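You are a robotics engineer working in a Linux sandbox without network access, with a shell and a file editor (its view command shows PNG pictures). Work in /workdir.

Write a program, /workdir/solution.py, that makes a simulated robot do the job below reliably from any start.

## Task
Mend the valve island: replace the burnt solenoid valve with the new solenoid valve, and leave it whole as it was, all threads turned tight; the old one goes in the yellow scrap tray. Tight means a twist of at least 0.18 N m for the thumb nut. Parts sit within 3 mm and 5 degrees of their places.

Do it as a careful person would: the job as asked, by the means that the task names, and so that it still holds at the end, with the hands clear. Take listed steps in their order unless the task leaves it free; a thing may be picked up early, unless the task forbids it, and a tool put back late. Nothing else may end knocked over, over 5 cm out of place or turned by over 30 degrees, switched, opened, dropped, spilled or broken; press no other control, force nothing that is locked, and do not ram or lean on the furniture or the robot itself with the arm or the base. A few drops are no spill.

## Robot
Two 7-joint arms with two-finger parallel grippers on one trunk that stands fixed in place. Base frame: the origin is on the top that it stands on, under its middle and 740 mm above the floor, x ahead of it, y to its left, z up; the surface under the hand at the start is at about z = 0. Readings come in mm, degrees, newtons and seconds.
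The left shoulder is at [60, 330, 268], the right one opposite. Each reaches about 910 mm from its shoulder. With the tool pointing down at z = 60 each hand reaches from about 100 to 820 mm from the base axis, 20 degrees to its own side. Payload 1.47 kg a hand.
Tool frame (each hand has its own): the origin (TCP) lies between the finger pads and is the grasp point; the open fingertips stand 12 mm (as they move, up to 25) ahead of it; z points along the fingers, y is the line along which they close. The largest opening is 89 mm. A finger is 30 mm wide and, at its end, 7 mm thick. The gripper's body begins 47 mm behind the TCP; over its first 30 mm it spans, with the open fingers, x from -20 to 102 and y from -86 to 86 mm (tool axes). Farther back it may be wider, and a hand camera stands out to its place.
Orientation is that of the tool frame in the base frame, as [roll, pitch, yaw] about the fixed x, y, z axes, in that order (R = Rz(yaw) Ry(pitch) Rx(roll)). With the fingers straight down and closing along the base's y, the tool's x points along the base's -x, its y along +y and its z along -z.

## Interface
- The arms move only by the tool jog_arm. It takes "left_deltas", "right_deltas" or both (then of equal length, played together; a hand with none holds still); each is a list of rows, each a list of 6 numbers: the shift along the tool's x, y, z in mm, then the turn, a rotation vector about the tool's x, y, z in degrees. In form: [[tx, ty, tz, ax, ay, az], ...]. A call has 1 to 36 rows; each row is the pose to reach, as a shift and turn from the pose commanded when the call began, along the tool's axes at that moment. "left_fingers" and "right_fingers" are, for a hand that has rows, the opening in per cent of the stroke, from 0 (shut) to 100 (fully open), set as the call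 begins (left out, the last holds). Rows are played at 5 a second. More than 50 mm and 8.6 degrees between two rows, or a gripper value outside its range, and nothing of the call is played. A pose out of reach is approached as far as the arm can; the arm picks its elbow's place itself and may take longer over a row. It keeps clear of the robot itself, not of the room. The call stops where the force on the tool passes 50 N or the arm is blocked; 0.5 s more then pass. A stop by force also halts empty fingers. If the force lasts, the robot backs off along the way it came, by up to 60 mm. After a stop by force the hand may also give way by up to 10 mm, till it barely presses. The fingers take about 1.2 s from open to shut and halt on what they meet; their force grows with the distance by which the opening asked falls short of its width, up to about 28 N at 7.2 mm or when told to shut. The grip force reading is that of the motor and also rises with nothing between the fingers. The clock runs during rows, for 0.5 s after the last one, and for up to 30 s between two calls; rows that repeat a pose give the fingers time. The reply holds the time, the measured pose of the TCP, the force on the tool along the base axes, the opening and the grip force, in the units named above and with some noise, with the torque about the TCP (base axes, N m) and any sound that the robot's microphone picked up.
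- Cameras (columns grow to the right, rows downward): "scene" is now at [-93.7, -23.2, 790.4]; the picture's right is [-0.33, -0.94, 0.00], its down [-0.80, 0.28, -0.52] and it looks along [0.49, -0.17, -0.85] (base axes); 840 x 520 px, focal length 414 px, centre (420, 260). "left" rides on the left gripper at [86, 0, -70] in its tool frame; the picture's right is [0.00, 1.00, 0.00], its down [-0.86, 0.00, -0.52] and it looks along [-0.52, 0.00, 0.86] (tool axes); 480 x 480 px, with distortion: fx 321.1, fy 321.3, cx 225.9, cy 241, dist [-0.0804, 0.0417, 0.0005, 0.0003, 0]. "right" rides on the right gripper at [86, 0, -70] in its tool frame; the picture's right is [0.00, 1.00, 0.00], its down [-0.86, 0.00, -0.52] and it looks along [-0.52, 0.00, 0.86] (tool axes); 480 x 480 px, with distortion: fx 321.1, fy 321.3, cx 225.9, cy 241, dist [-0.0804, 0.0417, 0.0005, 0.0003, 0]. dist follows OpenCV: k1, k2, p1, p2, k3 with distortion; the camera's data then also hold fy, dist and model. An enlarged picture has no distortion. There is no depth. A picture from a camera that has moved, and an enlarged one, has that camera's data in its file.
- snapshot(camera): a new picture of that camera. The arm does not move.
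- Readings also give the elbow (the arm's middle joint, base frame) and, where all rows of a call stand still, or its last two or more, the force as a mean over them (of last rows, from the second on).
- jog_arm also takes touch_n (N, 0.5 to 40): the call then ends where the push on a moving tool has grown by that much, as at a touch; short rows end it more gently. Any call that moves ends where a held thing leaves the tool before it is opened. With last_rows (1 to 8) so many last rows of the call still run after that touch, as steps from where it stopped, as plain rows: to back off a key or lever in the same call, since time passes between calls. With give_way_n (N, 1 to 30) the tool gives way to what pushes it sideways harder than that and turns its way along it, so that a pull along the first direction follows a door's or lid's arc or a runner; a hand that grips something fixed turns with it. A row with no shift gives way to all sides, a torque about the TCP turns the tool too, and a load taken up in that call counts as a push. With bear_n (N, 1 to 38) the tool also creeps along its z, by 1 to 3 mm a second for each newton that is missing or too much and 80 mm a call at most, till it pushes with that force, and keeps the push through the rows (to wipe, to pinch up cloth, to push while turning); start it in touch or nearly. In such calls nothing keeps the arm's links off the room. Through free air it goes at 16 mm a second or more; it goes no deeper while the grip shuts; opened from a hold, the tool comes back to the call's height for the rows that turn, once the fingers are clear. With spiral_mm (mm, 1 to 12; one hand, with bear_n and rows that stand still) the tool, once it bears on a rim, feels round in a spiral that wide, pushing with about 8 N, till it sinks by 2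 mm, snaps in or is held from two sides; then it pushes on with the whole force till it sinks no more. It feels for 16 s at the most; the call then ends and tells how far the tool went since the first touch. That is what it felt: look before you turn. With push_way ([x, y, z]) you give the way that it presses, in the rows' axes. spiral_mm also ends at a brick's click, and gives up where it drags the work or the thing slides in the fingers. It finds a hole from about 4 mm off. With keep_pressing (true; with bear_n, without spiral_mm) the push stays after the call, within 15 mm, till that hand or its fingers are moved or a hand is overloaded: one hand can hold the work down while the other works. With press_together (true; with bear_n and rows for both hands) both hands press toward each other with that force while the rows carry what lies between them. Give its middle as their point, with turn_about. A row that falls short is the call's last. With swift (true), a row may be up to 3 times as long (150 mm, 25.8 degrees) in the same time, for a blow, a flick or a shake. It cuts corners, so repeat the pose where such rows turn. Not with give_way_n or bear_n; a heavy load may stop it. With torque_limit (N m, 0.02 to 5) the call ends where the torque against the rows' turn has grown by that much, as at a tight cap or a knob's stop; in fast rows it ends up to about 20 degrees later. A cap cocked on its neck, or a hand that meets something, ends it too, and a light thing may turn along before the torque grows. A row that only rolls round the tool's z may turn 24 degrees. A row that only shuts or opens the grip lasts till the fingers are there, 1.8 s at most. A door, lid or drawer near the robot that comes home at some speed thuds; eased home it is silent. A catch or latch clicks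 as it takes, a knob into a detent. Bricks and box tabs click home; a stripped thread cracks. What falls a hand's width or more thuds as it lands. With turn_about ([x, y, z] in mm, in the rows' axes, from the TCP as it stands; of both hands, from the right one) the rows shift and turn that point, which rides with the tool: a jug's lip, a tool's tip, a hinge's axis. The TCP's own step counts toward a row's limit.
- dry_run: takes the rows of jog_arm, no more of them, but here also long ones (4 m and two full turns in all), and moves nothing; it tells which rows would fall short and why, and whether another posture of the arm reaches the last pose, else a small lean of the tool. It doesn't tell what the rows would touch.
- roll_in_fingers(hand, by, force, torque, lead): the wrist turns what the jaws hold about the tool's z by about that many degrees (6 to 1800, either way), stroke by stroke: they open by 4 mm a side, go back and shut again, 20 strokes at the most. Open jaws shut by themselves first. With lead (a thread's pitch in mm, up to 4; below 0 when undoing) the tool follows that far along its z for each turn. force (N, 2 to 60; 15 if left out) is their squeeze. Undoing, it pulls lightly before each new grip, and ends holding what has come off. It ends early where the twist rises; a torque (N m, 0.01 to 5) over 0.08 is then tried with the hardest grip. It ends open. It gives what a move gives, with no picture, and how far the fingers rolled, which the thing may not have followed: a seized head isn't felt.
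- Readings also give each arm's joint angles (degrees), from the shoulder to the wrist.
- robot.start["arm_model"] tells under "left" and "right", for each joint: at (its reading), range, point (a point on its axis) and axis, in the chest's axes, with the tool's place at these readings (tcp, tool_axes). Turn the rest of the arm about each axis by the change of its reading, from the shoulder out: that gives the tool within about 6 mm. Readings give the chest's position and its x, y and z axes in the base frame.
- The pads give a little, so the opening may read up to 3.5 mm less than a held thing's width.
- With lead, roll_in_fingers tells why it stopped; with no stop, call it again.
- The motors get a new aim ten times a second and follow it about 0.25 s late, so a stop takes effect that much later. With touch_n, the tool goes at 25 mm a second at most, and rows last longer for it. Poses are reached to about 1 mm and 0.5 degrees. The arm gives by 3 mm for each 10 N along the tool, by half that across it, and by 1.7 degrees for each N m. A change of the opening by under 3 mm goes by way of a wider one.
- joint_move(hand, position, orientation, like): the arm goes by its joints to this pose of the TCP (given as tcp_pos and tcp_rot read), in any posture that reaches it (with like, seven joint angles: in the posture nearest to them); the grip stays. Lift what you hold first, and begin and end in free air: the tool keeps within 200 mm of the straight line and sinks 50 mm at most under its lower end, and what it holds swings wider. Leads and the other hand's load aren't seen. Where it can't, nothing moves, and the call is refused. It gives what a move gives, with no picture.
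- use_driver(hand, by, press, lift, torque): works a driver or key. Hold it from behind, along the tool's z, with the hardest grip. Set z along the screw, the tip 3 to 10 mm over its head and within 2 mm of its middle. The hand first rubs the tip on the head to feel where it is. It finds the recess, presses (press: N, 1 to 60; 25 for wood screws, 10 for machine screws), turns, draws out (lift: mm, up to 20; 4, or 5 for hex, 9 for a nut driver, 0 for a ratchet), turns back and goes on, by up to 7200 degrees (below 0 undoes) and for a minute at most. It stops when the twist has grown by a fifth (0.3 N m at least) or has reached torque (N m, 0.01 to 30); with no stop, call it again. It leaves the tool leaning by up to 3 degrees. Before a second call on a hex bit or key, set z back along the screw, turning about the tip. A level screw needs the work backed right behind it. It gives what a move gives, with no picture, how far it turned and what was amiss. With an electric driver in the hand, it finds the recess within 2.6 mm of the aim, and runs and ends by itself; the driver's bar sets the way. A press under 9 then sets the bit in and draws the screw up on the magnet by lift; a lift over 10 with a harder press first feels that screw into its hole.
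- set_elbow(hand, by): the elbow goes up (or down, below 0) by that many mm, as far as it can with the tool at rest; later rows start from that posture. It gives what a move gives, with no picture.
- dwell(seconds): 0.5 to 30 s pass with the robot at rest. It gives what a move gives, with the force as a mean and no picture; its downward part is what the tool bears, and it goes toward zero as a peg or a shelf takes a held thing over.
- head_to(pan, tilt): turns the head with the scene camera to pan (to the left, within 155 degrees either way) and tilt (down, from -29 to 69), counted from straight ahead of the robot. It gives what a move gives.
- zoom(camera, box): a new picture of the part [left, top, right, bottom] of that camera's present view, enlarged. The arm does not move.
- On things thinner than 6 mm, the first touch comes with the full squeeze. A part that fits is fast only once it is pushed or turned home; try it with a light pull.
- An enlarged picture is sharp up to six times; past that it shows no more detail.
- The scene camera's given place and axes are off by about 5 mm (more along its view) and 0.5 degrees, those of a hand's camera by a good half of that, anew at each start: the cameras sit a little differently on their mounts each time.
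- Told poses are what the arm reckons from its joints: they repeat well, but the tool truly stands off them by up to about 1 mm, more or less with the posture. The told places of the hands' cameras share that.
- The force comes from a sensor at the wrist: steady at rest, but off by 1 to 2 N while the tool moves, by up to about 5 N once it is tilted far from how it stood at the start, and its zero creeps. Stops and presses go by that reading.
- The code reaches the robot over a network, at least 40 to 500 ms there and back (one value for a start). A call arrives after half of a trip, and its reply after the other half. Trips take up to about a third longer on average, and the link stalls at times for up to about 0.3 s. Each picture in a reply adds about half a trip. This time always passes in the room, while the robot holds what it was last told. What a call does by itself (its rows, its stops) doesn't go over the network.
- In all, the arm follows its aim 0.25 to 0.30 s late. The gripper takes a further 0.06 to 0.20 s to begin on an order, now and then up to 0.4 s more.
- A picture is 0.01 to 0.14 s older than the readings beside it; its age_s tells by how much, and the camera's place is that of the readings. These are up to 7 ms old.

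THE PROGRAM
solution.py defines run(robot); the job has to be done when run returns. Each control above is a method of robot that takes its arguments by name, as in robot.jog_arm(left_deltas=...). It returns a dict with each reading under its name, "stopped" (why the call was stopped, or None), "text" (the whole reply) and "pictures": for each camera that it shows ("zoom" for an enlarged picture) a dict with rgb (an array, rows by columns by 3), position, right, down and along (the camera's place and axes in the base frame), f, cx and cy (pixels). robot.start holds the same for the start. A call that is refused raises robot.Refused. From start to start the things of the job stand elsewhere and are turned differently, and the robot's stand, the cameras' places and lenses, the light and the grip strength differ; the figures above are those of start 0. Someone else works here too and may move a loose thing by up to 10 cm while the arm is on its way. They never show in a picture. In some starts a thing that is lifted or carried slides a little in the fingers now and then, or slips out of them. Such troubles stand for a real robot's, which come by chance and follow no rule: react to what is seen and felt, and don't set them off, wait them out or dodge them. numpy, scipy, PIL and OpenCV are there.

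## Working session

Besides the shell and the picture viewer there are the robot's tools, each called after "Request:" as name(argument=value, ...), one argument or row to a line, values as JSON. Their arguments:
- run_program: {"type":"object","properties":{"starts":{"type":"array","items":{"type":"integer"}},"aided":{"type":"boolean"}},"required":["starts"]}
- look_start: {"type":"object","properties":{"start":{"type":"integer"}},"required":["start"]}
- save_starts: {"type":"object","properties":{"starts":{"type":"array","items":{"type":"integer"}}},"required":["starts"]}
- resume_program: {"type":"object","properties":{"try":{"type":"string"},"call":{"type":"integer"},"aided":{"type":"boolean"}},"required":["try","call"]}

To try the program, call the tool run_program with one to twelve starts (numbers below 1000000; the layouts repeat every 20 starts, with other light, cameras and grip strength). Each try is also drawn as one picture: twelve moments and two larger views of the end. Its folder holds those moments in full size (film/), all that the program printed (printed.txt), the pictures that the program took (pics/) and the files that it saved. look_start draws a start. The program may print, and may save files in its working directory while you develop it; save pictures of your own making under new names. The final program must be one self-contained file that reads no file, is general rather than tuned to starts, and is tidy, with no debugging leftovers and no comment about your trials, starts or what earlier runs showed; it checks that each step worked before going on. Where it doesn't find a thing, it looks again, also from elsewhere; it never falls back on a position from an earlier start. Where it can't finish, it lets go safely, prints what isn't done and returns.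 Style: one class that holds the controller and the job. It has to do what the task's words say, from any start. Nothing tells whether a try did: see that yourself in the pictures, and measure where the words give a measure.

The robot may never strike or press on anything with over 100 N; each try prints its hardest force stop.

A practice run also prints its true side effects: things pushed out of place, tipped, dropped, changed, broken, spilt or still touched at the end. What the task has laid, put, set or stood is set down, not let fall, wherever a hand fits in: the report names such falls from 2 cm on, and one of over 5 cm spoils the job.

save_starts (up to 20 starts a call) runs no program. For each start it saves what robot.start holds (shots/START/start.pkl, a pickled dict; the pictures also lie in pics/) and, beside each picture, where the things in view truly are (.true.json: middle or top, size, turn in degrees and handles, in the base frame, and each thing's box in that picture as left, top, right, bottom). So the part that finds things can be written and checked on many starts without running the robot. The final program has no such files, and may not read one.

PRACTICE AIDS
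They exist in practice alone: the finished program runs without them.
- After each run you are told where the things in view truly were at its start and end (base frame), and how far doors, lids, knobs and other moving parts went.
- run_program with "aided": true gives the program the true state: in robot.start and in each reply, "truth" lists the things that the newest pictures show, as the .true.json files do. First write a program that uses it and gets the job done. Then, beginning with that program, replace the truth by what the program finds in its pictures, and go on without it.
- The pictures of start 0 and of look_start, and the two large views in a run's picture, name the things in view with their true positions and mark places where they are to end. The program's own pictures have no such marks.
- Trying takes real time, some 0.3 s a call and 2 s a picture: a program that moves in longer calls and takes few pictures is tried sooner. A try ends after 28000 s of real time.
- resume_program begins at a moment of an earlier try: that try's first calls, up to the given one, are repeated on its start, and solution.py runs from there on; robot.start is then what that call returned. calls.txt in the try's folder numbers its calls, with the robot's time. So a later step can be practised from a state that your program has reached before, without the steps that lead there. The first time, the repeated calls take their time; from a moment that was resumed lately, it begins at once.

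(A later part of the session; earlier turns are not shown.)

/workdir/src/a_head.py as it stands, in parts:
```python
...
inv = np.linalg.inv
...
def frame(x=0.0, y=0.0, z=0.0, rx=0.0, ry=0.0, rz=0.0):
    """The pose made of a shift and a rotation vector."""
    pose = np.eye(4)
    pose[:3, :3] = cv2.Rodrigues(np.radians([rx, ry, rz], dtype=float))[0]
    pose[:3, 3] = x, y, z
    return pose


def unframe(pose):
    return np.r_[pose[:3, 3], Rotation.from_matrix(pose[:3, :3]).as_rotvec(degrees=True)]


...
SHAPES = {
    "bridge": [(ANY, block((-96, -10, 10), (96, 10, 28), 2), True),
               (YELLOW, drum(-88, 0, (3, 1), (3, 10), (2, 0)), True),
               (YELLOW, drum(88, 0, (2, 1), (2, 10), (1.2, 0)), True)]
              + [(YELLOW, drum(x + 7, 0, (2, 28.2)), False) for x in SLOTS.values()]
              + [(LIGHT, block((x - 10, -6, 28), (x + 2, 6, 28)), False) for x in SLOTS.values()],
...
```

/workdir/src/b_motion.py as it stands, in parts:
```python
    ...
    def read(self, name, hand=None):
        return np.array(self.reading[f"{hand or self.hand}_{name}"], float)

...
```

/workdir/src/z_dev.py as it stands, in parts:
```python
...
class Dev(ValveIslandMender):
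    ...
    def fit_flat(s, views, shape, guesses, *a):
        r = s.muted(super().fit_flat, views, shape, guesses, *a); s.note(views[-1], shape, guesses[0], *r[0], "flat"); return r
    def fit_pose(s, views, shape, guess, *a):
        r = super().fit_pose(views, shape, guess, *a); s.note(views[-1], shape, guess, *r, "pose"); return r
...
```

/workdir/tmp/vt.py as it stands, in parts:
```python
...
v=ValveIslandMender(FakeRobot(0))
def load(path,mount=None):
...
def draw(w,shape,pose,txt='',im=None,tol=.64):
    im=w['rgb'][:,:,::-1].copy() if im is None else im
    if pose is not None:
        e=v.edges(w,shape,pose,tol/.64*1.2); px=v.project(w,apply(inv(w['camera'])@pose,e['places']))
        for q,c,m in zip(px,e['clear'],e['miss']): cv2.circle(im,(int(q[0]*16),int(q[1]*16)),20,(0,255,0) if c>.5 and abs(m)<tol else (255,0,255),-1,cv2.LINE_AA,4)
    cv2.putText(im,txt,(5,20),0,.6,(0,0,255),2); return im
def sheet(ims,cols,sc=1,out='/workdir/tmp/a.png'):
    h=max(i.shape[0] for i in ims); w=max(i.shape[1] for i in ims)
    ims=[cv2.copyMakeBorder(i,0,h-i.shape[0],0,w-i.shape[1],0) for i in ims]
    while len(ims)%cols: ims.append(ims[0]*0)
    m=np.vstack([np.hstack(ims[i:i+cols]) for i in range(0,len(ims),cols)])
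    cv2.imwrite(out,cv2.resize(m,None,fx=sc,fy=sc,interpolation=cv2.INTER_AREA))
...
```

```bash
cd /workdir && sed -n 260,500p src/e_job.py
```

```text
        for x, z, y, yaw in itertools.product((330, 260, 400), (130, 190), (0, -80, 80), (0, 180, 30, 210, -30, 150)):
            pose = frame(x, y, z, rz=yaw) @ frame(rx=roll - np.copysign(50, roll))
            tool = pose @ inv(self.grip)
            if tool[1, 2] * toward < 0 and self.room(tool) > 30 and self.reach(tool):
                self.regard()
                if self.pass_over():
                    return
        raise RuntimeError(f"the {name} cannot be passed to the other hand")

    def rearrange(self):
        """Lay the held part down so that it can be gripped better, and see how it has come to lie."""
        name = self.held
        if name in LONG and tilt(self.best_rest()) > 45:
            self.hand_over()
        self.put_aside()
        self.search(name)

    def recover(self, name):
        """After a mishap: lay the part aside if it is still held and comes free, else let it be.

        Then see how it lies, and the loose parts next to it, which it may have hit.
        """
        if self.held and not self.feel(30, 15, 5):
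            self.put_aside()
        else:
            if self.held:
                self.held, self.lies[name] = None, self.tool() @ self.grip
            self.fingers(min(89, max(self.width, self.read("opening")) + 7))
            self.feel(30, 15, 5)
        self.fingers(89)
        self.search(name)
        points = apply(self.lies[name], extent(name))
        for other in [other for other in RESTS if other != name and other in self.lies]:
            if not self.seated(other, self.lies[other]) and self.gaps(points, other).min() < 20:
                self.search(other)

    def carry(self, name, deliver):
        """Take a part and deliver it; if it gets away, find it and take it anew."""
        astray = False
        for _ in range(16):
            try:
                if astray:
                    self.recover(name)
                    astray = False
                if self.seated(name, self.lies[name]):
                    self.unscrew(name) if name in NUTS else self.pull_out(name)
                elif deliver == self.put_aside and np.allclose(self.lies[name][2], (0, 0, 1, 0), atol=0.01):
                    return
                elif not self.pick(name):
                    self.rearrange()
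                    continue
                return deliver()
            except InterruptedError as trouble:
                print(trouble)
                astray = True
        raise RuntimeError(f"the {name} cannot be carried")

    # ------------------------------------------------------------------ work on the island

    def grip_seated(self, name, turn):
        hold = self.upright_hold(name, turn)
        for _ in range(3):
            self.travel(raised(self.lies[name] @ hold, HOVER))
            if self.close_on(name, hold, GRIPS[name][1], 7):
                return
        raise RuntimeError(f"the {name} cannot be gripped in its seat")

    def pull_out(self, name):
        """Draw a part straight up out of its seat."""
        facing = bearing(self.lies[name][:3, 0]) - self.azimuth(self.lies[name])
        self.grip_seated(name, 0 if abs(wrap(facing)) < 90 else 180)
        if self.feel(GRIPS[name][2] + 12, 35, 5):
            raise RuntimeError(f"the {name} does not come out")
        self.move(raised(self.aim[self.hand], max(0.0, 95 - self.height_over(self.island))))
        self.regard()

    def enter(self, home, rest, force):
        """Feel the held part into its seat and push it down to a height. Tells the force while it hung free."""
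        entry = GRIPS[self.held][2]
        over = max(entry + 8, 96 - home[2, 3])
        self.travel(raised(home, over) @ inv(self.grip))
        for attempt in range(5):
            self.regard()
            self.move(raised(home, over) @ inv(self.grip))
            slack = self.read("ft_force")[2]
            if not self.feel(entry + 3 - over, 5, 5):
                self.feel(-entry - 5, 4)
            if attempt and abs(self.height_over(home) - entry) < 4:
                down = inv(self.aim[self.hand])[:3, :3] @ [0, 0, -1]
                self.play([self.aim[self.hand]] * 2, bear_n=8, spiral_mm=2 + attempt, push_way=down.tolist())
            if self.height_over(home) < entry + 2:
                self.feel(rest - self.height_over(home) - force / 2.5, force)
            if self.height_over(home) < rest + 3.5:
                return slack
            if self.feel(over - self.height_over(home), 20, 5):
                break
        raise InterruptedError(f"The {self.held} does not go into its seat.")

    def plug_in(self):
        """Push the held valve or bridge home, and try it with a light pull."""
        name, home = self.held, self.homes[self.held]
        for force in (20, 26, 32):
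            slack = self.enter(home, 0, force)
            seated = raised(self.aim[self.hand], self.tool()[2, 3] - self.aim[self.hand][2, 3])
            if any(self.weigh(raised(seated, by)) < slack - 3 for by in (1.2, 2.1, 3)):
                self.weigh(raised(seated, -2))
                return self.release(7, home)
        raise RuntimeError(f"the {name} does not snap home")

    def lay_bar(self):
        self.enter(self.homes["bar"], 0, 6)
        self.release(7, self.homes["bar"])

    def scrap(self):
        """Set the held valve down in the middle of the tray."""
        for _ in range(4):
            tray = self.lies["tray"]
            poses = [tray @ frame(z=TRAY_FLOOR, rz=turn) for turn in range(0, 360, 30)]
            pose = max(poses, key=lambda pose: min(15, self.room(raised(pose, 20) @ inv(self.grip))))
            self.travel(raised(pose, 100) @ inv(self.grip))
            seen, score = self.fit_flat([self.look("tray", tray, 30)], SHAPES["tray"], [tray], (20, 12, 6, 4))[0]
            if score < LIKELY:
                self.search("tray")
                continue
            self.lies["tray"] = seen
            if self.set_down(seen @ inv(tray) @ pose):
                return
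        raise RuntimeError("the burnt valve cannot be set down in the tray")

    # ------------------------------------------------------------------ the thumb nuts

    def stroke_ends(self, name):
        """The least and the greatest heading for turning a nut at which opening fingers miss the post beside it."""
        azimuth = self.azimuth(self.homes[name])
        post = bearing(self.island[:3, :3] @ [-17 * np.sign(HOMES[name][0, 3]), 20, 0])
        return [next(azimuth + sense * turn for turn in range(WRIST_TURN - 4, 60, -2)
                     if not 32 < abs(wrap(2 * (azimuth + sense * turn + 90 - post))) < 94) for sense in (-1, 1)]

    def roll(self, name, start, end, rise, step=23.0):
        """The tool's poses on a nut's axis from one heading to another, so far over the usual height."""
        place = self.homes[name][:3, 3] + [0, 0, TURNING_HEIGHT + rise]
        return [frame(*place, rz=heading) @ DOWN for heading in np.linspace(start, end, int(abs(end - start) / step) + 2)]

    def heading(self, name):
        azimuth = self.azimuth(self.homes[name])
        return azimuth + wrap(bearing(self.aim[self.hand][:3, 0]) - azimuth)

    def wind_back(self, name, end, rise=0.0):
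        """Open the fingers and turn the wrist to a heading, high enough to pass the post."""
        rows = self.roll(name, self.heading(name), end, max(rise, 3.5)) + self.roll(name, end, end, rise)[:1]
        if not self.play([self.aim[self.hand]] + rows, GRIPS[name][1] + 7):
            raise InterruptedError("The hand met something on its way.")

    def stroke(self, name, start, end, rise, step, limit):
        """Take a fresh grip on a nut and turn it. Tells whether the twist rose to the limit."""
        self.wind_back(name, start)
        stopped = not self.play([self.aim[self.hand]] + self.roll(name, start, end, rise, step), 0, torque_limit=limit)
        if abs(self.read("opening") - GRIPS[name][1]) > 3.6:
            raise InterruptedError(f"The {name} is not between the fingers.")
        return stopped

    def unscrew(self, name):
        """Turn a nut off, stroke by stroke, till a light pull lifts it."""
        low, high = self.stroke_ends(name)
        lead, risen = PITCH * (high - low) / 360, (self.lies[name] - self.homes[name])[2, 3]
        self.grip_seated(name, low - bearing(self.lies[name][:3, 0]))
        self.held, self.lies[name] = None, self.homes[name]
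        self.wind_back(name, low)
        slack = self.weigh(self.aim[self.hand])
        for _ in range(18):
            if self.stroke(name, low, high, lead, 23, 1.5):
                raise RuntimeError(f"the {name} does not turn")
            risen += lead
            if risen > THREAD and self.weigh(raised(self.aim[self.hand], 3)) > slack - 3 and not self.feel(16, 8, 4):
                del self.lies[name]
                self.note_held(name, GRIPS[name][1], self.tool(), self.upright_hold(name, 0))
                self.move(raised(self.aim[self.hand], 12))
                return
        raise RuntimeError(f"the {name} does not come off")

    def screw_on(self):
        """Set the held nut on its stud and turn it down till it is tight."""
        name, home = self.held, self.homes[self.held]
        low, high = self.stroke_ends(name)
        self.enter(frame(*home[:3, 3], rz=high - bearing(inv(self.grip)[:3, 0])), THREAD, 6)
        self.held, self.lies[name], sunk = None, home, 0.0
        for _ in range(16):
            stopped = self.stroke(name, high, low, -0.7 if sunk else -1.5, 23, 0.1)
            sunk += PITCH * (high - self.heading(name)) / 360
            if stopped and self.stroke(name, high, high - 60, 0, 3, TIGHT):
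                if sunk < THREAD - 2:
                    raise InterruptedError(f"The {name} jams before it is down.")
                self.stroke(name, high, high - 60, 0, 3, FIRM)
                return self.wind_back(name, self.heading(name), HOVER / 2)
        raise RuntimeError(f"the {name} does not get tight")

    # ------------------------------------------------------------------ the job

    def let_go(self):
        """Set down what is held, at a bare place or else where the hand is, and draw the open hand up."""
        try:
            if self.held:
                self.put_aside()
        except Exception as trouble:
            print(trouble)
        if self.held:
            self.held = None
            self.feel(-self.tool()[2, 3], 4, 5)
        self.fingers(min(89.0, self.read("opening") + 8))
        self.play(self.line(raised(self.aim[self.hand], max(0.0, 220 - self.aim[self.hand][2, 3]))))

    def steps(self):
        return [("look round", self.survey),
                ("take the contact bridge off", lambda: self.carry("bridge", self.put_aside)),
                ("take the nut at A off", lambda: self.carry(NUTS[0], self.put_aside)),
                ("take the nut at E off", lambda: self.carry(NUTS[1], self.put_aside)),
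                ("take the clamp bar off", lambda: self.carry("bar", self.put_aside)),
                ("find the burnt valve", self.find_burnt_valve),
                ("put the burnt valve in the tray", lambda: self.carry("burnt valve", self.scrap)),
                ("plug the new valve in", lambda: self.carry("new valve", self.plug_in)),
                ("lay the clamp bar on", lambda: self.carry("bar", self.lay_bar)),
                ("tighten the nut at A", lambda: self.carry(NUTS[0], self.screw_on)),
                ("tighten the nut at E", lambda: self.carry(NUTS[1], self.screw_on)),
                ("plug the contact bridge on", lambda: self.carry("bridge", self.plug_in))]

    def mend(self):
        steps = self.steps()
        for index, (words, step) in enumerate(steps):
            try:
                step()
            except Exception as trouble:
                print(f"Stopped: {str(trouble).rstrip('.')}. Not done: {'; '.join(words for words, _ in steps[index:])}.")
                break
            print("Done:", words)
        self.let_go()


def run(robot):
    ValveIslandMender(robot).mend()
```

```bash
cd /workdir && cat src/z_dev.py; cat tmp/vt.py; cat tmp/x_move.py; cat tmp/st.py; cat tmp/ed.py; cat tmp/sum.sh
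```

```text
# ================= development wrapper (not part of the final program)
import pickle, re, sys, time, traceback
np.set_printoptions(precision=2, suppress=True, linewidth=200)
TRUE = {"bridge": "contact bridge", "bar": "clamp bar", "new valve": "new solenoid valve", "burnt valve": "burnt solenoid valve",
        NUTS[0]: "thumb nut", NUTS[1]: "thumb nut", "tray": "scrap tray", "island": "clamp bar"}
QUIET = ("<module>", "run", "mend", "<lambda>", "play", "carry", "run_path", "_run_module_code", "_run_code", "_run_module_as_main", "go", "<genexpr>", "call", "<listcomp>")


class Dev(ValveIslandMender):
    n = 0
    def __init__(s, robot):
        s.log = open("log.txt", "w", buffering=1); s.last_pic = None; s.k = 0; s.mute = 0; s.cpu = time.process_time()
        super().__init__(robot)
    def loc(s, pose):
        u = inv(s.island) @ pose
        return f"{u[:3, 3].round(1)} h{bearing(u[:3, 0]):.1f} t{np.degrees(np.arccos(min(1, abs(u[2, 2])))):.1f}"
    def part(s, pose):
        u = inv(s.island) @ pose
        return f"{u[:3, 3].round(1)} x{u[:3, 0].round(2)} z{u[:3, 2].round(2)}"
    def call(s, control, **a):
        who = "/".join(dict.fromkeys(f.name for f in traceback.extract_stack()[:-1] if f.name not in QUIET))
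        s.n += 1
        cpu = time.process_time() - s.cpu
        if cpu > 3: s.log.write(f"     cpu {cpu:.1f}\n")
        try:
            r = super().call(control, **a)
        except Exception as e:
            s.log.write(f"#{s.n} {who} {control} REFUSED {e}\n"); s.cpu = time.process_time(); raise
        if control in ("zoom", "snapshot"):
            p = dict(next(iter(r["pictures"].values()))); c = a["camera"]
            p.update(tool=s.tool(c) if c in HANDS else None, opening=s.reading.get(c + "_opening"), mount=s.mount[c], truth=r.get("truth"),
                     lies=dict(s.lies), held=s.held, grip=s.grip, island=s.island)
            s.last_pic = p; s.k = 0
            ok, p2 = cv2.imencode(".png", p["rgb"]); pickle.dump({**p, "rgb": p2}, open(f"v{s.n:03d}.pkl", "wb"))
            s.log.write(f"#{s.n} {who} {c} {a.get('box')}\n")
        else:
            extra = " | ".join(l for l in r["text"].split("\n") if l and not l.startswith(("left_", "right_", "clock", "chest", "head", "truth")) and "allow a turn" not in l)
            extra = re.sub(r"stopped in row (\d+) \([a-z]+ hand\): the (force|torque)[^|]*", r"STOP\1 \2 ", extra)
            tr = [t for t in r.get("truth") or [] if t["name"] == TRUE.get(s.held)]
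            if tr and s.held:
                c = corners(SHAPES[s.held]); mid = apply(s.tool() @ s.grip, (c.min(0) + c.max(0)) / 2)
                t = min(tr, key=lambda t: norm(t["centre"] - mid)); extra = f"held{(s.tool()[:3, :3].T @ (t['centre'] - mid)).round(0)} tilt{t['tilt']} " + extra
            if "stroke" in who and "torque_limit" in a:
                extra += " yaw " + str([t["yaw"] for t in r.get("truth") or [] if t["name"] == "thumb nut" and norm(t["centre"][:2] - s.tool()[:2, 3]) < 20]) + f" grip {s.read('grip_force')}"
            o = {k.split("_")[-1] if "fingers" in k else k: (round(v, 2) if isinstance(v, float) else v) for k, v in a.items() if "deltas" not in k and k not in ("position", "orientation", "like", "hand", "push_way")}
            s.log.write(f"#{s.n} t{r['clock']:.0f} {who} {s.hand[0]} {o or ''} {s.loc(s.tool())} F{(s.island[:3, :3].T @ s.read('ft_force')).round(1)} Tz{s.read('ft_torque')[2]} op{s.read('opening')} {extra[:170]}\n")
        s.cpu = time.process_time()
        return r
    def note(s, view, shape, guess, pose, score, kind):
        if s.mute: return
        name = next((k for k, v in SHAPES.items() if v is shape), "?")
        t = [t for t in (s.last_pic or {}).get("truth") or [] if t["name"] == TRUE.get(name)]
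        c = corners(shape); mid = apply(pose, (c.min(0) + c.max(0)) / 2) if name != "island" else apply(pose, [0, 0, 69])
        err = ""
        if t:
            t = min(t, key=lambda t: norm(mid - t["centre"])); err = f" err{(s.island[:3, :3].T @ (mid - t['centre'])).round(1)} truetilt{t['tilt']}"
        s.log.write(f"     {kind} {name} {score:.2f} d{unframe(inv(guess) @ pose).round(1)} at {s.part(pose)}{err}\n")
        s.k += 1
        if s.k == 1 or score > s.best:
            s.best = score
            im = s.last_pic["rgb"][:, :, ::-1].copy()
            e = s.edges(view, shape, pose, 1.2); px = s.project(view, apply(inv(view["camera"]) @ pose, e["places"]))
            for q, c, m in zip(px, e["clear"], e["miss"]):
                cv2.circle(im, (int(q[0] * 16), int(q[1] * 16)), 20, (0, 255, 0) if c > .5 and abs(m) < .64 else (255, 0, 255), -1, cv2.LINE_AA, 4)
            cv2.putText(im, f"{s.n} {name} {score:.2f}", (5, 20), 0, .6, (0, 0, 255), 2); cv2.imwrite(f"f{s.n:03d}.jpg", im)
    def muted(s, f, *a):
        s.mute += 1
        try: return f(*a)
        finally: s.mute -= 1
    def fit_flat(s, views, shape, guesses, *a):
        r = s.muted(super().fit_flat, views, shape, guesses, *a); s.note(views[-1], shape, guesses[0], *r[0], "flat"); return r
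    def fit_pose(s, views, shape, guess, *a):
        r = super().fit_pose(views, shape, guess, *a); s.note(views[-1], shape, guess, *r, "pose"); return r
    def identify(s, name, views, rests, guess, *a):
        r = s.muted(super().identify, name, views, rests, guess, *a); s.note(views[-1], SHAPES[name], guess, *r, f"ident{len(views)}"); return r
    def calibrate(s):
        super().calibrate(); s.log.write(f"     mount {unframe(s.mount[s.hand])} island {unframe(s.island)}\n")
    def approach(s, name, least):
        r = super().approach(name, least)
        if r is None: s.log.write(f"     grasp {name} NONE\n"); return r
        s.log.write(f"     grasp {name} {s.hand} hold{r[0][:3, 3].round(1)} z{r[0][:3, 2].round(2)} y{r[0][:3, 1].round(2)} w{r[1]:.0f} gap{r[2]:.0f} fit {r[3]}\n"); return r
    def regard(s):
        g = s.grip; super().regard()
        s.log.write(f"     regard {s.held} {'SLID ' + str(unframe(s.grip @ inv(g))) if s.grip is not g else 'still'}\n")
    def search(s, name):
        super().search(name); s.log.write(f"     FOUND {name} {s.part(s.lies[name])}\n")
    SKIP = 0
    def steps(s):
        def wrapped(i, step):
            def go():
                state = {k: v for k, v in s.__dict__.items() if k not in ("robot", "log", "last_pic", "reading", "cpu")}
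                state["start"] = {k: v for k, v in s.robot.start.items() if k not in ("pictures", "truth")}
                state["was"] = {k: v for k, v in s.reading.items() if k not in ("pictures", "truth", "text")}
                pickle.dump(state, open(f"state{i}.pkl", "wb")); s.log.write(f"STEP {i} after call {s.n}\n")
                s.step = i
                try: step()
                except Exception as e:
                    s.log.write("FAILED " + repr(e) + " " + " ".join(f"{f.name}:{f.lineno}" for f in traceback.extract_tb(e.__traceback__)) + "\n")
                    state.update({k: v for k, v in s.__dict__.items() if k in state}, was={k: v for k, v in s.reading.items() if k not in ("pictures", "truth", "text")})
                    pickle.dump(state, open("state99.pkl", "wb")); raise
            return go
        return [(w, wrapped(i, f)) for i, (w, f) in enumerate(super().steps())][s.SKIP:]
    def resume(s, blob, skip):
        import base64, zlib
        state = pickle.loads(zlib.decompress(base64.b64decode(blob)))
        class Proxy:
            def __getattr__(p, k, r=s.robot): return getattr(r, k)
        s.robot = Proxy(); s.robot.start = state.pop("start"); s.reading = {**state.pop("was"), **s.reading}; s.__dict__.update(state); s.SKIP = skip


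RESUME = None


def run(robot):
    if RESUME:
        robot.start.setdefault("pictures", {})
    import builtins
    globals()["print"] = lambda *a: None if a[0] == "Done:" else builtins.print(*a)
    d = Dev(robot)
    if RESUME:
        d.resume(*RESUME)
    d.mend()
import sys,pickle,time,glob,json,os
exec(''.join(open('/workdir/src/'+f).read() for f in sorted(os.listdir('/workdir/src')) if f[0] in 'abcdefg'))
np.set_printoptions(precision=2,suppress=True,linewidth=200)
class FakeRobot:
    Refused=KeyError
    def __init__(s,n): s.start=pickle.load(open(f'/workdir/shots/{n}/start.pkl','rb'))
v=ValveIslandMender(FakeRobot(0))
def load(path,mount=None):
    p=pickle.load(open(path,'rb'))
    if p['rgb'].ndim<3: p['rgb']=cv2.imdecode(p['rgb'],1)
    if p.get('tool') is None:
        v.note_camera('scene',p)
        if p.get('mount') is not None and p['mount'][2,3]>300: v.mount['scene']=p['mount']
        w=v.make_view(p,'scene'); w['rgb']=p['rgb']; return w,p
    T=p['tool']; v.tool=lambda h=None:T; v.hand='right'; v.reading['right_opening']=p['opening']
    v.mount['right']=p['mount'] if mount is None else mount
    w=v.make_view(p,'right'); w['rgb']=p['rgb']; w['tool']=T; return w,p
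def draw(w,shape,pose,txt='',im=None,tol=.64):
    im=w['rgb'][:,:,::-1].copy() if im is None else im
    if pose is not None:
        e=v.edges(w,shape,pose,tol/.64*1.2); px=v.project(w,apply(inv(w['camera'])@pose,e['places']))
        for q,c,m in zip(px,e['clear'],e['miss']): cv2.circle(im,(int(q[0]*16),int(q[1]*16)),20,(0,255,0) if c>.5 and abs(m)<tol else (255,0,255),-1,cv2.LINE_AA,4)
    cv2.putText(im,txt,(5,20),0,.6,(0,0,255),2); return im
def sheet(ims,cols,sc=1,out='/workdir/tmp/a.png'):
    h=max(i.shape[0] for i in ims); w=max(i.shape[1] for i in ims)
    ims=[cv2.copyMakeBorder(i,0,h-i.shape[0],0,w-i.shape[1],0) for i in ims]
    while len(ims)%cols: ims.append(ims[0]*0)
    m=np.vstack([np.hstack(ims[i:i+cols]) for i in range(0,len(ims),cols)])
    cv2.imwrite(out,cv2.resize(m,None,fx=sc,fy=sc,interpolation=cv2.INTER_AREA))
def truth(n):
    th={}
    for c in ('scene','left','right'):
        for t in json.load(open(f'/workdir/shots/{n}/pics/000_{c}.true.json'))['things']: th[t['name']]=t
    return th


DevBase = Dev
class Dev(DevBase):
    """practice only: shifts the believed place of loose things, as if someone had moved them"""
    def carry(s, name, deliver):
        if not hasattr(s, "rng"):
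            s.rng = np.random.default_rng([1, int(abs(s.mount["scene"][0, 3]) * 100)])
        thing = "tray" if name == "burnt valve" else name
        if not s.seated(thing, s.lies[thing]):
            old = s.lies[thing]
            for _ in range(200):
                d = apply(frame(rz=s.rng.uniform(0, 360)), [s.rng.choice([12, 25, 50, 80, 100]), 0, 0])
                new = frame(*old[:3, 3] + d, rz=s.rng.uniform(-40, 40)) @ frame(*-old[:3, 3]) @ old
                pts = apply(new, extent(thing))
                if (min(s.gaps(pts, o).min() for o in s.lies if o != thing) > 30 and norm(new[:3, 3] - s.base(s.worker)) > 235
                        and norm(new[:2, 3]) > 160):
                    s.lies[thing] = new
                    s.log.write(f"     DROP (belief) {thing} by {d.round()} {unframe(inv(old) @ new)[5]:.0f}\n")
                    break
        return super().carry(name, deliver)
exec(open('/workdir/tmp/vt.py').read())
import re
def state(run,step):
    s=ValveIslandMender(FakeRobot(0)); st=pickle.load(open(f'/workdir/runs/{run}/state{step}.pkl','rb'))
    s.robot.start=st.pop('start'); s.reading=st.pop('was'); s.__dict__.update(st)
    return s
def sub(f,a,b):
    f='/workdir/src/'+f; s=open(f).read(); assert s.count(a)==1,(f,a,s.count(a)); open(f,'w').write(s.replace(a,b))
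def redef(f,name,new):
    import re
    f='/workdir/src/'+f; s=open(f).read()
    m=re.search(r'^(    @staticmethod\n)?    def '+name+r'\(.*?(?=^    def |^    @|^    # ---|^def |\Z)',s,re.S|re.M); assert m,name
    open(f,'w').write(s[:m.start()]+(new.strip('\n')+'\n\n' if new else '')+s[m.end():])
#!/bin/bash
# short digest of runs
for R in "$@"; do echo "== $R $(grep -v '^Done' $R/printed.txt | tr '\n' ';' | cut -c1-400)"
grep -E "SLID|spiral|REFUSED|thud|crack|slipped|out of reach|left the tool|/search|limit': 0.(25|42)" $R/log.txt | sed -E "s/\{'torque_limit': ([0-9.]+), 'fingers': 0\}.*(Tz[^ ]*) (op[^ ]*)/\1 \2/; s/ t[0-9]+ / /" | cut -c1-${W:-170} | awk '/search/{n++; if(n>3) next} {print}'
grep -oE "held\[[^]]*\] tilt[0-9]+" $R/log.txt | tr -d '[].' | sed 's/held//; s/tilt//' | awk '{for(i=1;i<=4;i++){a=$i<0?-$i:$i; if(a>m[i])m[i]=a}} END{print "   max held err",m[1],m[2],m[3],"tilt",m[4]}'
done
```

```bash
cd /workdir && cat runs/034_start149/log.txt | cut -c1-260; cat runs/034_start149/printed.txt; ls runs/034_start149
```

```text
STEP 0 after call 0
#1 t2 survey/park/move l  [274.2 150.2 589.9] h180.0 t0.1 F[0. 0. 0.] Tz0.01 op88.9 
#2 t4 survey/park/move r  [ 339.9 -342.9  590.1] h179.9 t0.1 F[ 0.4  0.  -0.1] Tz0.01 op88.9 
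#3 survey/find_island/recognise/look scene [0, 0, 840, 520]
#4 survey/find_island/recognise/look scene [388, 165, 519, 297]
     ident1 island 0.80 d[-0.9 -1.1  0.   0.   0.  -0.1] at [ 278.9 -119.4    0. ] x[ 0.71 -0.71  0.  ] z[0. 0. 1.] err[  4.9 -11.4   0. ] truetilt0
#5 survey/look scene [0, 0, 840, 520]
     flat leaflet 0.80 d[-7.   0.4  0.2  0.  -0.3  0.6] at [ 13.  170.1   0. ] x[1.   0.06 0.  ] z[-0.03  0.45  0.89]
#6 survey/recognise/look scene [0, 0, 840, 520]
#7 survey/recognise/look scene [274, 326, 364, 416]
     ident1 new valve 0.92 d[  3.2   5.    0.    0.    0.  -21.5] at [-376.9   30.    -0. ] x[-0.42  0.91  0.  ] z[0. 0. 1.] err[ 5.2 -6.7 -0.4] truetilt0
#8 survey/recognise/look scene [0, 0, 840, 520]
#9 survey/recognise/look scene [473, 97, 580, 203]
     ident1 tray 0.86 d[  3.8  -0.3   0.    0.    0.  -40.5] at [303.2  21.3  -0. ] x[-1.   -0.03  0.  ] z[0. 0. 1.]
#10 t11 survey/calibrate/inspect_island/reach/swing r  [-10.2  28.9 200.5] h-179.9 t0.1 F[-0.3 -0.   0. ] Tz0.01 op88.9 
#11 survey/calibrate/inspect_island/look right [38, 1, 412, 374]
     flat island 0.44 d[-11.4   2.5   0.    0.    0.   -0.1] at [-11.4   2.5   0. ] x[ 1. -0.  0.] z[0. 0. 1.] err[ 0.1 -2.1  0. ] truetilt0
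#12 t13 survey/calibrate/inspect_island/reach/swing r  [  0.5  28.3 134.2] h-179.9 t0.2 F[ 0.  -0.1 -0.3] Tz0.01 op88.9 
#13 survey/calibrate/inspect_island/look right [0, 0, 480, 480]
     flat island 0.39 d[-10.8   2.6  -0.    0.    0.   -0.2] at [-10.8   2.6  -0. ] x[ 1. -0.  0.] z[0. 0. 1.] err[ 0.7 -2.   0. ] truetilt0
#14 t15 survey/calibrate/inspect_island/reach/swing r  [-112.2    0.2  149.7] h-179.8 t0.2 F[ 0.  -0.1  0.2] Tz0.01 op88.9 
#15 survey/calibrate/inspect_island/look right [143, 154, 304, 316]
#16 t18 survey/calibrate/inspect_island/reach/swing r  [  0.5  20.3 190.2] h89.9 t0.3 F[-0.2 -0.1  0. ] Tz0.01 op88.9 
#17 survey/calibrate/inspect_island/look right [6, 0, 444, 438]
     flat island 0.44 d[-13.5   6.9  -0.    0.    0.   -0.6] at [-13.5   6.9  -0. ] x[ 1.   -0.01  0.  ] z[0. 0. 1.] err[-2.   2.3  0. ] truetilt0
#18 t20 survey/calibrate/inspect_island/reach/swing r  [112.3  -0.3 149.5] h-0.3 t0.1 F[-0.   0.1  0.2] Tz0.0 op88.9 
#19 survey/calibrate/inspect_island/look right [143, 155, 304, 317]
#20 t22 survey/calibrate/inspect_island/reach/swing r  [ -0.3  28.9 135.2] h-0.1 t0.1 F[ 0.   0.  -0.1] Tz0.01 op88.9 
#21 survey/calibrate/inspect_island/look right [0, 0, 480, 480]
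     flat island 0.36 d[-7.3  4.6  0.   0.   0.   2. ] at [-7.3  4.6  0. ] x[1.   0.04 0.  ] z[0. 0. 1.] err[ 4.2 -0.   0. ] truetilt0
#22 t24 survey/calibrate/inspect_island/reach/swing r  [  9.6  29.1 200. ] h-0.1 t0.1 F[-0.   0.1  0.2] Tz0.0 op88.9 
#23 survey/calibrate/inspect_island/look right [36, 0, 413, 376]
     flat island 0.51 d[-9.8  6.6 -0.   0.   0.  -0. ] at [-9.8  6.6 -0. ] x[ 1. -0.  0.] z[0. 0. 1.] err[1.8 1.9 0. ] truetilt0
FAILED RuntimeError('the valve island cannot be measured') go:1529 survey:905 calibrate:1510 calibrate:885
#24 t26 let_go/fingers r {'fingers': 99.56} [ 19.5  22.6 199.9] h-0.1 t0.1 F[0. 0. 0.] Tz0.0 op88.9 
#25 t26 let_go r  [ 19.6  21.9 220.4] h-0.1 t0.1 F[0.1 0.2 0. ] Tz0.01 op88.9 
Stopped: the valve island cannot be measured. Not done: look round; take the contact bridge off; take the nut at A off; take the nut at E off; take the clamp bar off; find the burnt valve; put the burnt valve in the tray; plug the new valve in; lay the clamp bar on; tighten the nut at A; tighten the nut at E; plug the contact bridge on.
calls.txt
f004.jpg
f005.jpg
f007.jpg
f009.jpg
f011.jpg
f013.jpg
f017.jpg
f021.jpg
f023.jpg
film
film.png
log.txt
pics
printed.txt
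solution.py
state0.pkl
state99.pkl
v003.pkl
v004.pkl
v005.pkl
v006.pkl
v007.pkl
v008.pkl
v009.pkl
v011.pkl
v013.pkl
v015.pkl
v017.pkl
v019.pkl
v021.pkl
v023.pkl
```

```bash
cd /workdir && grep -h "mount \[" runs/0[23]*/log.txt | awk '{$1=$1};1' | cut -c1-90 | sort -u | head -80
```

```text
mount [ 80.55 -1.44 -66.18 -24.33 -24.45 87.52] island [ 310.04 -142.87 0. 0. 0. -45.19]
mount [ 81.48 -1.26 -67.76 -24.21 -24.24 87.84] island [ 274.44 -107.46 -0. 0. 0. -45.03]
mount [ 81.56 -1.17 -67.63 -24.27 -24.29 87.92] island [ 274.31 -107.53 0. 0. 0. -45.11]
mount [ 81.64 -1.25 -67.58 -24.31 -24.29 87.88] island [ 274.34 -107.49 0. 0. 0. -45.06]
mount [ 81.68 -0.92 -67.53 -24.2 -24.39 87.81] island [ 274.39 -107.45 0. 0. 0. -45.05]
mount [ 81.69 -1.01 -67.57 -24.27 -24.35 87.91] island [ 274.3 -107.47 0. 0. 0. -45.12]
mount [ 83.42 -2.25 -65.92 -23.97 -24.62 87.65] island [ 345.73 -178.26 0. 0. 0. -45.18]
mount [ 83.42 -3.01 -65.95 -24.05 -24.46 87.55] island [ 345.75 -178.27 0. 0. 0. -45.03]
mount [ 83.52 3.95 -71.14 -24.36 -24.31 87.51] island [ 344.86 -179.09 0. 0. 0. -45.14]
mount [ 83.69 0.55 -69.42 -24.37 -24.35 87.76] island [ 368.1 -219.83 0. -0. -0. -90.04]
mount [ 83.69 0.63 -69.43 -24.39 -24.34 87.86] island [ 368. -219.86 0. -0. -0. -90.11]
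mount [ 83.73 0.12 -69.53 -24.5 -24.21 87.89] island [ 367.97 -219.88 0. -0. -0. -90.08]
mount [ 83.96 -1.4 -70.67 -24.09 -24.35 88.08] island [ 274.3 -107.79 0. 0. 0. -45.06]
mount [ 83.96 1.28 -69.18 -24.25 -24.58 87.76] island [ 368.03 -219.83 0. -0. -0. -90.07]
mount [ 84.04 -1.43 -66.65 -24.33 -24.44 87.58] island [ 344.96 -107.51 0. 0. 0. -45.09]
mount [ 84.08 0.1 -69.18 -24.61 -23.74 87.73] island [ 367.65 -220.12 0. -0. -0. -90.11]
mount [ 84.14 -0.63 -69.38 -24.71 -23.59 87.52] island [ 367.67 -220.37 -0. 0. 0. -89.87]
mount [ 84.21 -1.44 -70.41 -24.21 -24.42 88.06] island [ 274.16 -107.84 0. 0. 0. -45.06]
mount [ 84.68 -0.16 -69.29 -24.64 -24.57 87.98] island [ 309.54 -142.64 0. 0. 0. -45.03]
mount [ 84.86 1.94 -65.94 -24.55 -24.38 87.59] island [ 344.8 -178.36 0. 0. 0. -45.16]
mount [ 84.91 -1.48 -71.65 -24.52 -23.69 87.76] island [ 273.69 -108.26 0. 0. 0. -45.07]
mount [ 84.93 0.17 -69.19 -24.32 -24.61 87.58] island [ 274.44 -107.47 0. 0. 0. -45.04]
mount [ 84.95 -3.02 -70.95 -24.33 -24.3 87.72] island [ 344.95 -107.52 0. 0. 0. -44.95]
mount [ 84.98 3.19 -69.81 -24.42 -24.27 87.62] island [ 344.42 -107.48 0. 0. 0. -45.05]
mount [ 85.01 2.54 -69.78 -24.56 -24.15 87.54] island [ 344.47 -107.57 0. 0. 0. -44.93]
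mount [ 85.06 1.93 -66.11 -23.92 -24.29 87.67] island [ 345.1 -178.44 0. 0. 0. -45.12]
mount [ 85.11 -0.39 -68.76 -24.45 -24.47 87.79] island [ 345.31 -178.36 -0. 0. 0. -45.12]
mount [ 85.14 1.75 -68.75 -24.12 -24.45 87.13] island [ 345.15 -177.7 0. 0. 0. -44.9 ]
mount [ 85.15 0.09 -68.86 -24.72 -24.79 87.89] island [ 309.44 -142.7 0. 0. 0. -44.99]
mount [ 85.18 1.22 -63.05 -24.82 -24.74 87.58] island [ 344.73 -178.5 0. 0. 0. -45.22]
mount [ 85.41 0.38 -67.08 -24.56 -24.68 87.35] island [ 309.89 -143.04 -0. 0. 0. -45.18]
mount [ 85.57 0.35 -68.21 -24.59 -24.33 87.14] island [ 345. -177.69 0. 0. 0. -44.85]
mount [ 85.62 0.57 -70.72 -24.8 -24.27 87.72] island [ 274.78 -107.14 0. 0. 0. -45.13]
mount [ 85.7 0.67 -66.97 -24.76 -24.51 87.32] island [ 274.03 -107.59 -0. 0. 0. -45.05]
mount [ 85.8 -1.69 -67.41 -24.45 -24.7 87.74] island [ 345.5 -178.36 0. 0. 0. -45.25]
mount [ 85.82 -1.73 -71.17 -24.13 -24.05 87.45] island [ 344.75 -178.5 0. 0. 0. -44.99]
mount [ 85.86 0.91 -66.71 -24.76 -24.64 87.32] island [ 274.15 -107.62 0. 0. 0. -45.1 ]
mount [ 85.91 1.1 -70.29 -24.75 -24.51 87.68] island [ 274.66 -107.1 0. 0. 0. -45.13]
mount [ 85.98 0.84 -70.43 -24.87 -24.42 87.72] island [ 274.82 -107.19 0. 0. 0. -45.21]
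mount [ 86.01 1.19 -66.82 -24.17 -24.46 87.76] island [ 345.4 -178.03 0. 0. 0. -45.08]
mount [ 86.2 1.24 -70.28 -24.77 -24.56 87.75] island [ 274.67 -107.08 0. 0. 0. -45.23]
mount [ 86.23 0.27 -66.27 -24.09 -24.67 87.63] island [ 344.82 -178.22 0. 0. 0. -45.05]
mount [ 86.31 0.85 -66.79 -24.7 -24.31 87.75] island [ 317.31 150.19 0. -0. -0. -134.93]
mount [ 86.42 -0.99 -69.09 -24.52 -24.02 87.49] island [ 274.18 -108.1 0. 0. 0. -45.23]
mount [ 86.42 1.82 -66.47 -24.09 -24.74 87.77] island [ 345.24 -178. 0. 0. 0. -45.15]
mount [ 86.45 3.38 -66.41 -24.26 -24.68 87.62] island [ 345.27 -107.35 0. 0. 0. -45.02]
mount [ 86.49 -1.11 -68.87 -24.65 -24.1 87.47] island [ 274.05 -108.15 0. 0. 0. -45.22]
mount [ 86.49 1.61 -66.32 -24.3 -24.71 87.85] island [ 345.34 -178. -0. 0. 0. -45.2 ]
mount [ 86.51 2.95 -70.67 -24.28 -24.48 87.45] island [ 316.74 150.02 0. -0. -0. -135.06]
mount [ 86.65 -1.08 -68.05 -24.42 -24.37 87.81] island [ 344.8 -178.5 0. 0. 0. -45.23]
mount [ 86.72 0.88 -70.34 -23.97 -23.83 87.77] island [ 341.3 -110.76 0. 0. 0. -45.27]
mount [ 86.73 1.28 -66.27 -24.36 -24.69 87.75] island [ 345.31 -177.88 -0. 0. 0. -45.08]
mount [ 86.77 4.77 -69.89 -24.23 -23.82 87.63] island [ 344.68 -107.71 -0. 0. 0. -45.05]
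mount [ 86.78 2.53 -70.68 -24.49 -24.42 87.53] island [ 316.82 150.05 0. -0. -0. -135.11]
mount [ 86.9 2.42 -70.57 -24.54 -24.41 87.45] island [ 316.78 150.03 0. -0. -0. -135.05]
mount [ 86.9 3.43 -70.38 -24.31 -24.7 87.45] island [ 316.71 150.02 0. -0. -0. -135.13]
mount [ 87.3 2.87 -67.01 -24.53 -24.38 87.73] island [ 345. -107.72 0. 0. 0. -45.17]
mount [ 87.53 -1.88 -72.79 -24.28 -24.38 87.92] island [ 316.71 149.97 0. -0. -0. -135.14]
mount [ 87.6 -0.22 -73.23 -24.62 -24.31 87.88] island [ 344.5 -107.74 0. 0. 0. -45.09]
mount [ 87.99 1.35 -65.59 -24.49 -24.22 87.45] island [ 274.27 -107.17 0. 0. 0. -45.04]
mount [ 88.2 0.47 -68.22 -24.33 -24.36 87.45] island [ 345. -107.67 0. 0. 0. -45. ]
mount [ 88.34 3.73 -72.51 -24.01 -24.41 87.88] island [ 309.94 -142.82 0. 0. 0. -45.19]
mount [ 88.43 -1.16 -74.29 -24.55 -24.13 87.68] island [ 343.96 -178.82 0. 0. 0. -45.14]
mount [ 88.62 1.02 -71.79 -24.53 -24.08 87.46] island [ 344.84 -107.6 0. 0. 0. -45.03]
mount [ 88.72 -0.82 -75.1 -24.88 -24.26 87.28] island [ 344.55 -178.35 0. 0. 0. -45. ]
mount [ 88.76 1.34 -71.59 -24.39 -24.24 87.36] island [ 345.03 -107.88 0. 0. 0. -45.04]
mount [ 89.12 1.63 -71.55 -24.33 -24.46 87.25] island [ 344.9 -107.73 0. 0. 0. -45.02]
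mount [ 90.36 -1.09 -70.4 -24.37 -24.7 87.71] island [ 345.34 -178.62 0. 0. 0. -45.14]
mount [ 90.6 1.05 -70.02 -24.22 -24.37 87.47] island [ 368.47 -219.48 0. 0. 0. -89.98]
mount [ 90.72 1.5 -72.94 -24.21 -24.3 87.71] island [ 274.4 -107.83 0. 0. 0. -44.99]
mount [ 91.23 0.44 -73.4 -24.34 -24.54 87.62] island [ 367.78 -219.8 0. -0. -0. -90.06]
```

```bash
cd /workdir && cat > tmp/t40.py <<'EOF'
exec(open('/workdir/tmp/vt.py').read())
R='runs/034_start149/'
ws=[]
ims=[]
for n in (11,13,17,21,23):
    w,p=load(R+f'v{n:03d}.pkl'); ws.append((w,p))
    isl=p['island']
    guesses=[isl]+v.guesses(w,SHAPES['island'],np.eye(4),isl[:3,3],70,2)
    fl=v.fit_flat([w],SHAPES['island'],guesses,(10,6,3,1.5))
    t=time.time()
    fits=sorted([v.fit_pose([w],SHAPES['island'],g,frame(*g[:3,3]),(10,10,5,0,0,10),(10,6,3,1.5)) for g in guesses],key=lambda f:-f[1])
    print(n,[round(f[1],2) for f in fl],[round(f[1],2) for f in fits],unframe(inv(isl)@fits[0][0]),time.time()-t, unframe(p['mount']))
    ims.append(draw(w,SHAPES['island'],fits[0][0],f'{n} {fits[0][1]:.2f}',tol=1.2))
sheet(ims,3,0.8)
EOF
python3 tmp/t40.py
```

```text
11 [np.float64(0.44), np.float64(0.44), np.float64(0.23)] [np.float64(0.91), np.float64(0.91), np.float64(0.28)] [-16.76   2.98   8.48   0.     0.    -0.07] 0.11371111869812012 [ 85.68   0.53 -70.45 -24.47 -24.43  87.52]
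13 [np.float64(0.39), np.float64(0.34), np.float64(0.18)] [np.float64(0.85), np.float64(0.85), np.float64(0.18)] [-16.73   3.01   7.43   0.     0.    -0.14] 0.11433172225952148 [ 85.68   0.53 -70.45 -24.47 -24.43  87.52]
17 [np.float64(0.44), np.float64(0.33), np.float64(0.14)] [np.float64(0.91), np.float64(0.32), np.float64(0.3)] [-12.94  10.02   7.82   0.     0.    -0.06] 0.11136960983276367 [ 85.68   0.53 -70.45 -24.47 -24.43  87.52]
21 [np.float64(0.36), np.float64(0.35), np.float64(0.3)] [np.float64(0.9), np.float64(0.9), np.float64(0.74)] [-6.57  6.44  8.12  0.    0.    0.  ] 0.11389851570129395 [ 85.68   0.53 -70.45 -24.47 -24.43  87.52]
23 [np.float64(0.51), np.float64(0.51), np.float64(0.48)] [np.float64(0.92), np.float64(0.92), np.float64(0.84)] [-6.98  6.57  8.22  0.    0.    0.01] 0.11017584800720215 [ 85.68   0.53 -70.45 -24.47 -24.43  87.52]
```

View /workdir/tmp/a.png

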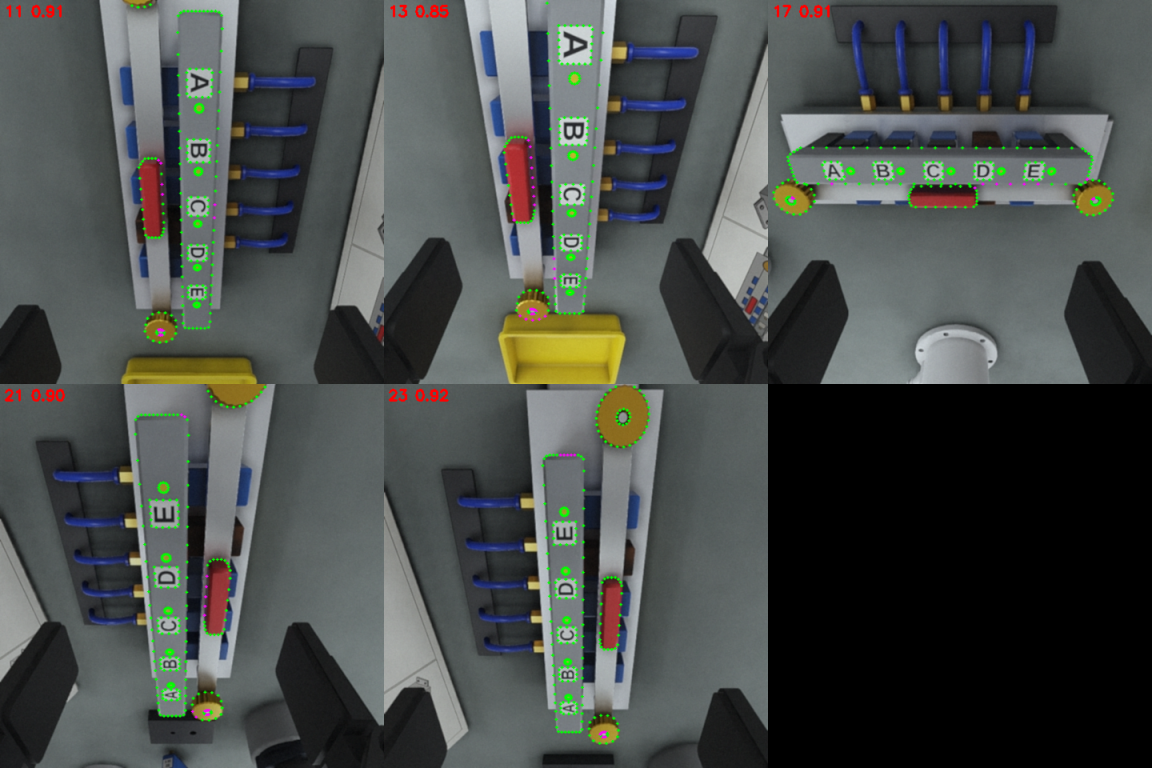

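```bash
cd /workdir && grep -n -E "DROP|flat bridge|grasp bridge|force|FOUND" runs/034_start152/log.txt | grep -v "touch_n" | cut -c1-230 | tail -30; echo; grep -n -E "grasp |FOUND" runs/029_start9/log.txt 2>/dev/null | cut -c1-200; ls runs | tail -50
```

```text
175:     DROP (belief) tray by [ 29. -75.   0.] -3
195:     FOUND tray [300.9  22.3   0. ] x[1. 0. 0.] z[0. 0. 1.]
210:     DROP (belief) new valve by [-2. 12.  0.] 10
243:     DROP (belief) bar by [  5. -11.   0.] -21
259:     FOUND bar [-109.9 -140.6    0. ] x[1. 0. 0.] z[0. 0. 1.]
283:     DROP (belief) nut at A by [25. -3.  0.] -33
300:     FOUND nut at A [-190.7   29.7    0. ] x[-0.84  0.55  0.  ] z[0. 0. 1.]
346:     DROP (belief) nut at E by [ 75. -66.   0.] -13
363:     FOUND nut at E [190.7  -9.6   0. ] x[ 0.97 -0.23  0.  ] z[0. 0. 1.]
407:     DROP (belief) bridge by [22. 13.  0.] -3
409:     grasp bridge left hold[ 0.   0.  38.5] z[ 0. -0. -1.] y[ 0. -1.  0.] w20 gap22 fit True
411:     flat bridge 0.67 d[-7.1 -7.   0.   0.   0.   2.9] at [-31.5 -80.3   0. ] x[ 1. -0.  0.] z[0. 0. 1.] err[-31.7   0.3   0.1] truetilt0
413:     grasp bridge left hold[ 0.   0.  38.5] z[ 0. -0. -1.] y[ 0. -1.  0.] w20 gap22 fit True
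415:     flat bridge 0.69 d[-0.1  0.1  0.   0.   0.   0. ] at [-31.6 -80.2   0. ] x[ 1. -0.  0.] z[0. 0. 1.] err[-31.9   0.5   0.1] truetilt0
568:     FOUND bridge [-6.5 27.6 70.2] x[ 1.   -0.01 -0.07] z[0.07 0.03 1.  ]
571:     grasp bridge left hold[ 0.   0.  38.5] z[ 0.  0. -1.] y[0. 1. 0.] w20 gap14 fit True
573:     flat bridge 0.65 d[-0.1 -0.3 -0.   0.   0.  -0.2] at [-6.5 27.2 70.2] x[ 1.   -0.02 -0.07] z[0.07 0.03 1.  ] err[-32.2   0.1   1.3] truetilt4
866:     FOUND bridge [-39.8 -97.6  10. ] x[ 1.   -0.04  0.  ] z[-0.04 -1.    0.  ]
869:     grasp bridge left hold[-55.   16.6  19. ] z[ 0. -1.  0.] y[0. 0. 1.] w18 gap22 fit False
871:     flat bridge 0.67 d[ 0.2  0.  -0.3  0.   0.   0. ] at [-39.6 -97.3  10. ] x[ 1.   -0.04  0.  ] z[-0.04 -1.    0.  ] err[-0.7  0.3  0. ] truetilt90
917:     FOUND bridge [ -80.3 -110.1   -0. ] x[-1.  0.  0.] z[0. 0. 1.]
920:     grasp bridge left hold[ 0.   0.  38.5] z[ 0. -0. -1.] y[ 0. -1.  0.] w20 gap22 fit True
922:     flat bridge 0.94 d[ 0.1  0.4  0.   0.   0.  -0. ] at [ -80.4 -110.5   -0. ] x[-1.  0.  0.] z[0. 0. 1.] err[ 0.  -0.2  0.1] truetilt0

70:     FOUND bridge [-41.2 -54.   -0. ] x[ 1. -0.  0.] z[0. 0. 1.]
212:     grasp new valve right hold[ -0.  -12.8  31.4] z[ 0.    0.5  -0.87] y[ 1. -0.  0.] w20 gap22 fit False
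245:     FOUND new valve [ 230.7 -199.3   -0. ] x[ 1. -0.  0.] z[0. 0. 1.]
248:     grasp new valve right hold[ 0.   0.  39.5] z[ 0. -0. -1.] y[ 0. -1.  0.] w56 gap22 fit True
274:     grasp bar right hold[ 0.  0. 33.] z[ 0. -0. -1.] y[ 0. -1.  0.] w12 gap22 fit True
324:     FOUND bar [134.  -91.1   7. ] x[ 1. -0.  0.] z[ 0.    0.29 -0.96]
327:     grasp bar right hold[ 55.   -0.  -23.9] z[0. 0. 1.] y[ 0.  1. -0.] w16 gap22 fit False
382:     FOUND bar [134.2 -89.6  -0.2] x[ 1. -0.  0.] z[-0.   -0.03  1.  ]
385:     grasp bar right hold[55.   0.  27.1] z[ 0. -0. -1.] y[ 0. -1.  0.] w16 gap22 fit False
417:     FOUND bar [ 190.  -129.6   -0. ] x[ 1. -0.  0.] z[0. 0. 1.]
420:     grasp bar right hold[ 0.  0. 33.] z[ 0. -0. -1.] y[ 0. -1.  0.] w12 gap22 fit True
443:     grasp nut at A right hold[ 0.  0. 28.] z[ 0. -0. -1.] y[ 0. -1.  0.] w25 gap22 fit True
471:     FOUND nut at A [-112.    -0.1   70.2] x[-0.73 -0.68 -0.  ] z[-0.  0.  1.]
523:     grasp nut at E right hold[ 0.  0. 28.] z[ 0. -0. -1.] y[ 0. -1.  0.] w25 gap22 fit True
566:     grasp bridge right hold[55.   0.  44.2] z[ 0. -0. -1.] y[ 0. -1.  0.] w20 gap11 fit False
585:     FOUND bridge [-41.2 -54.1  -0. ] x[ 1. -0.  0.] z[0. 0. 1.]
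586:     grasp bridge NONE
608:     FOUND bridge [ -52.8 -102.7   10. ] x[1.   0.04 0.  ] z[ 0.04 -1.    0.  ]
611:     grasp bridge right hold[67.  20.8 19. ] z[-0.5  -0.87  0.  ] y[0. 0. 1.] w18 gap22 fit False
659:     FOUND bridge [ 130.7 -100.3   -0. ] x[-1.  0.  0.] z[0. 0. 1.]
662:     grasp bridge right hold[ 0.   0.  38.5] z[ 0. -0. -1.] y[ 0. -1.  0.] w20 gap22 fit True
025_start33
025_start7
025_start9
026_start0
026_start1
026_start12
026_start2
026_start3
026_start33
027_start10
027_start11
027_start4
027_start6
027_start7
027_start8
028_start10
028_start12
028_start33
028_start9
029_start10
029_start11
029_start4
029_start6
029_start7
029_start8
029_start9
030_start7
031_start7
032_start113
032_start114
032_start115
032_start116
032_start117
032_start118
032_start119
032_start120
032_start121
033_start122
033_start123
033_start124
033_start126
033_start128
033_start130
033_start132
033_start135
034_start141
034_start147
034_start149
034_start152
034_start156
```

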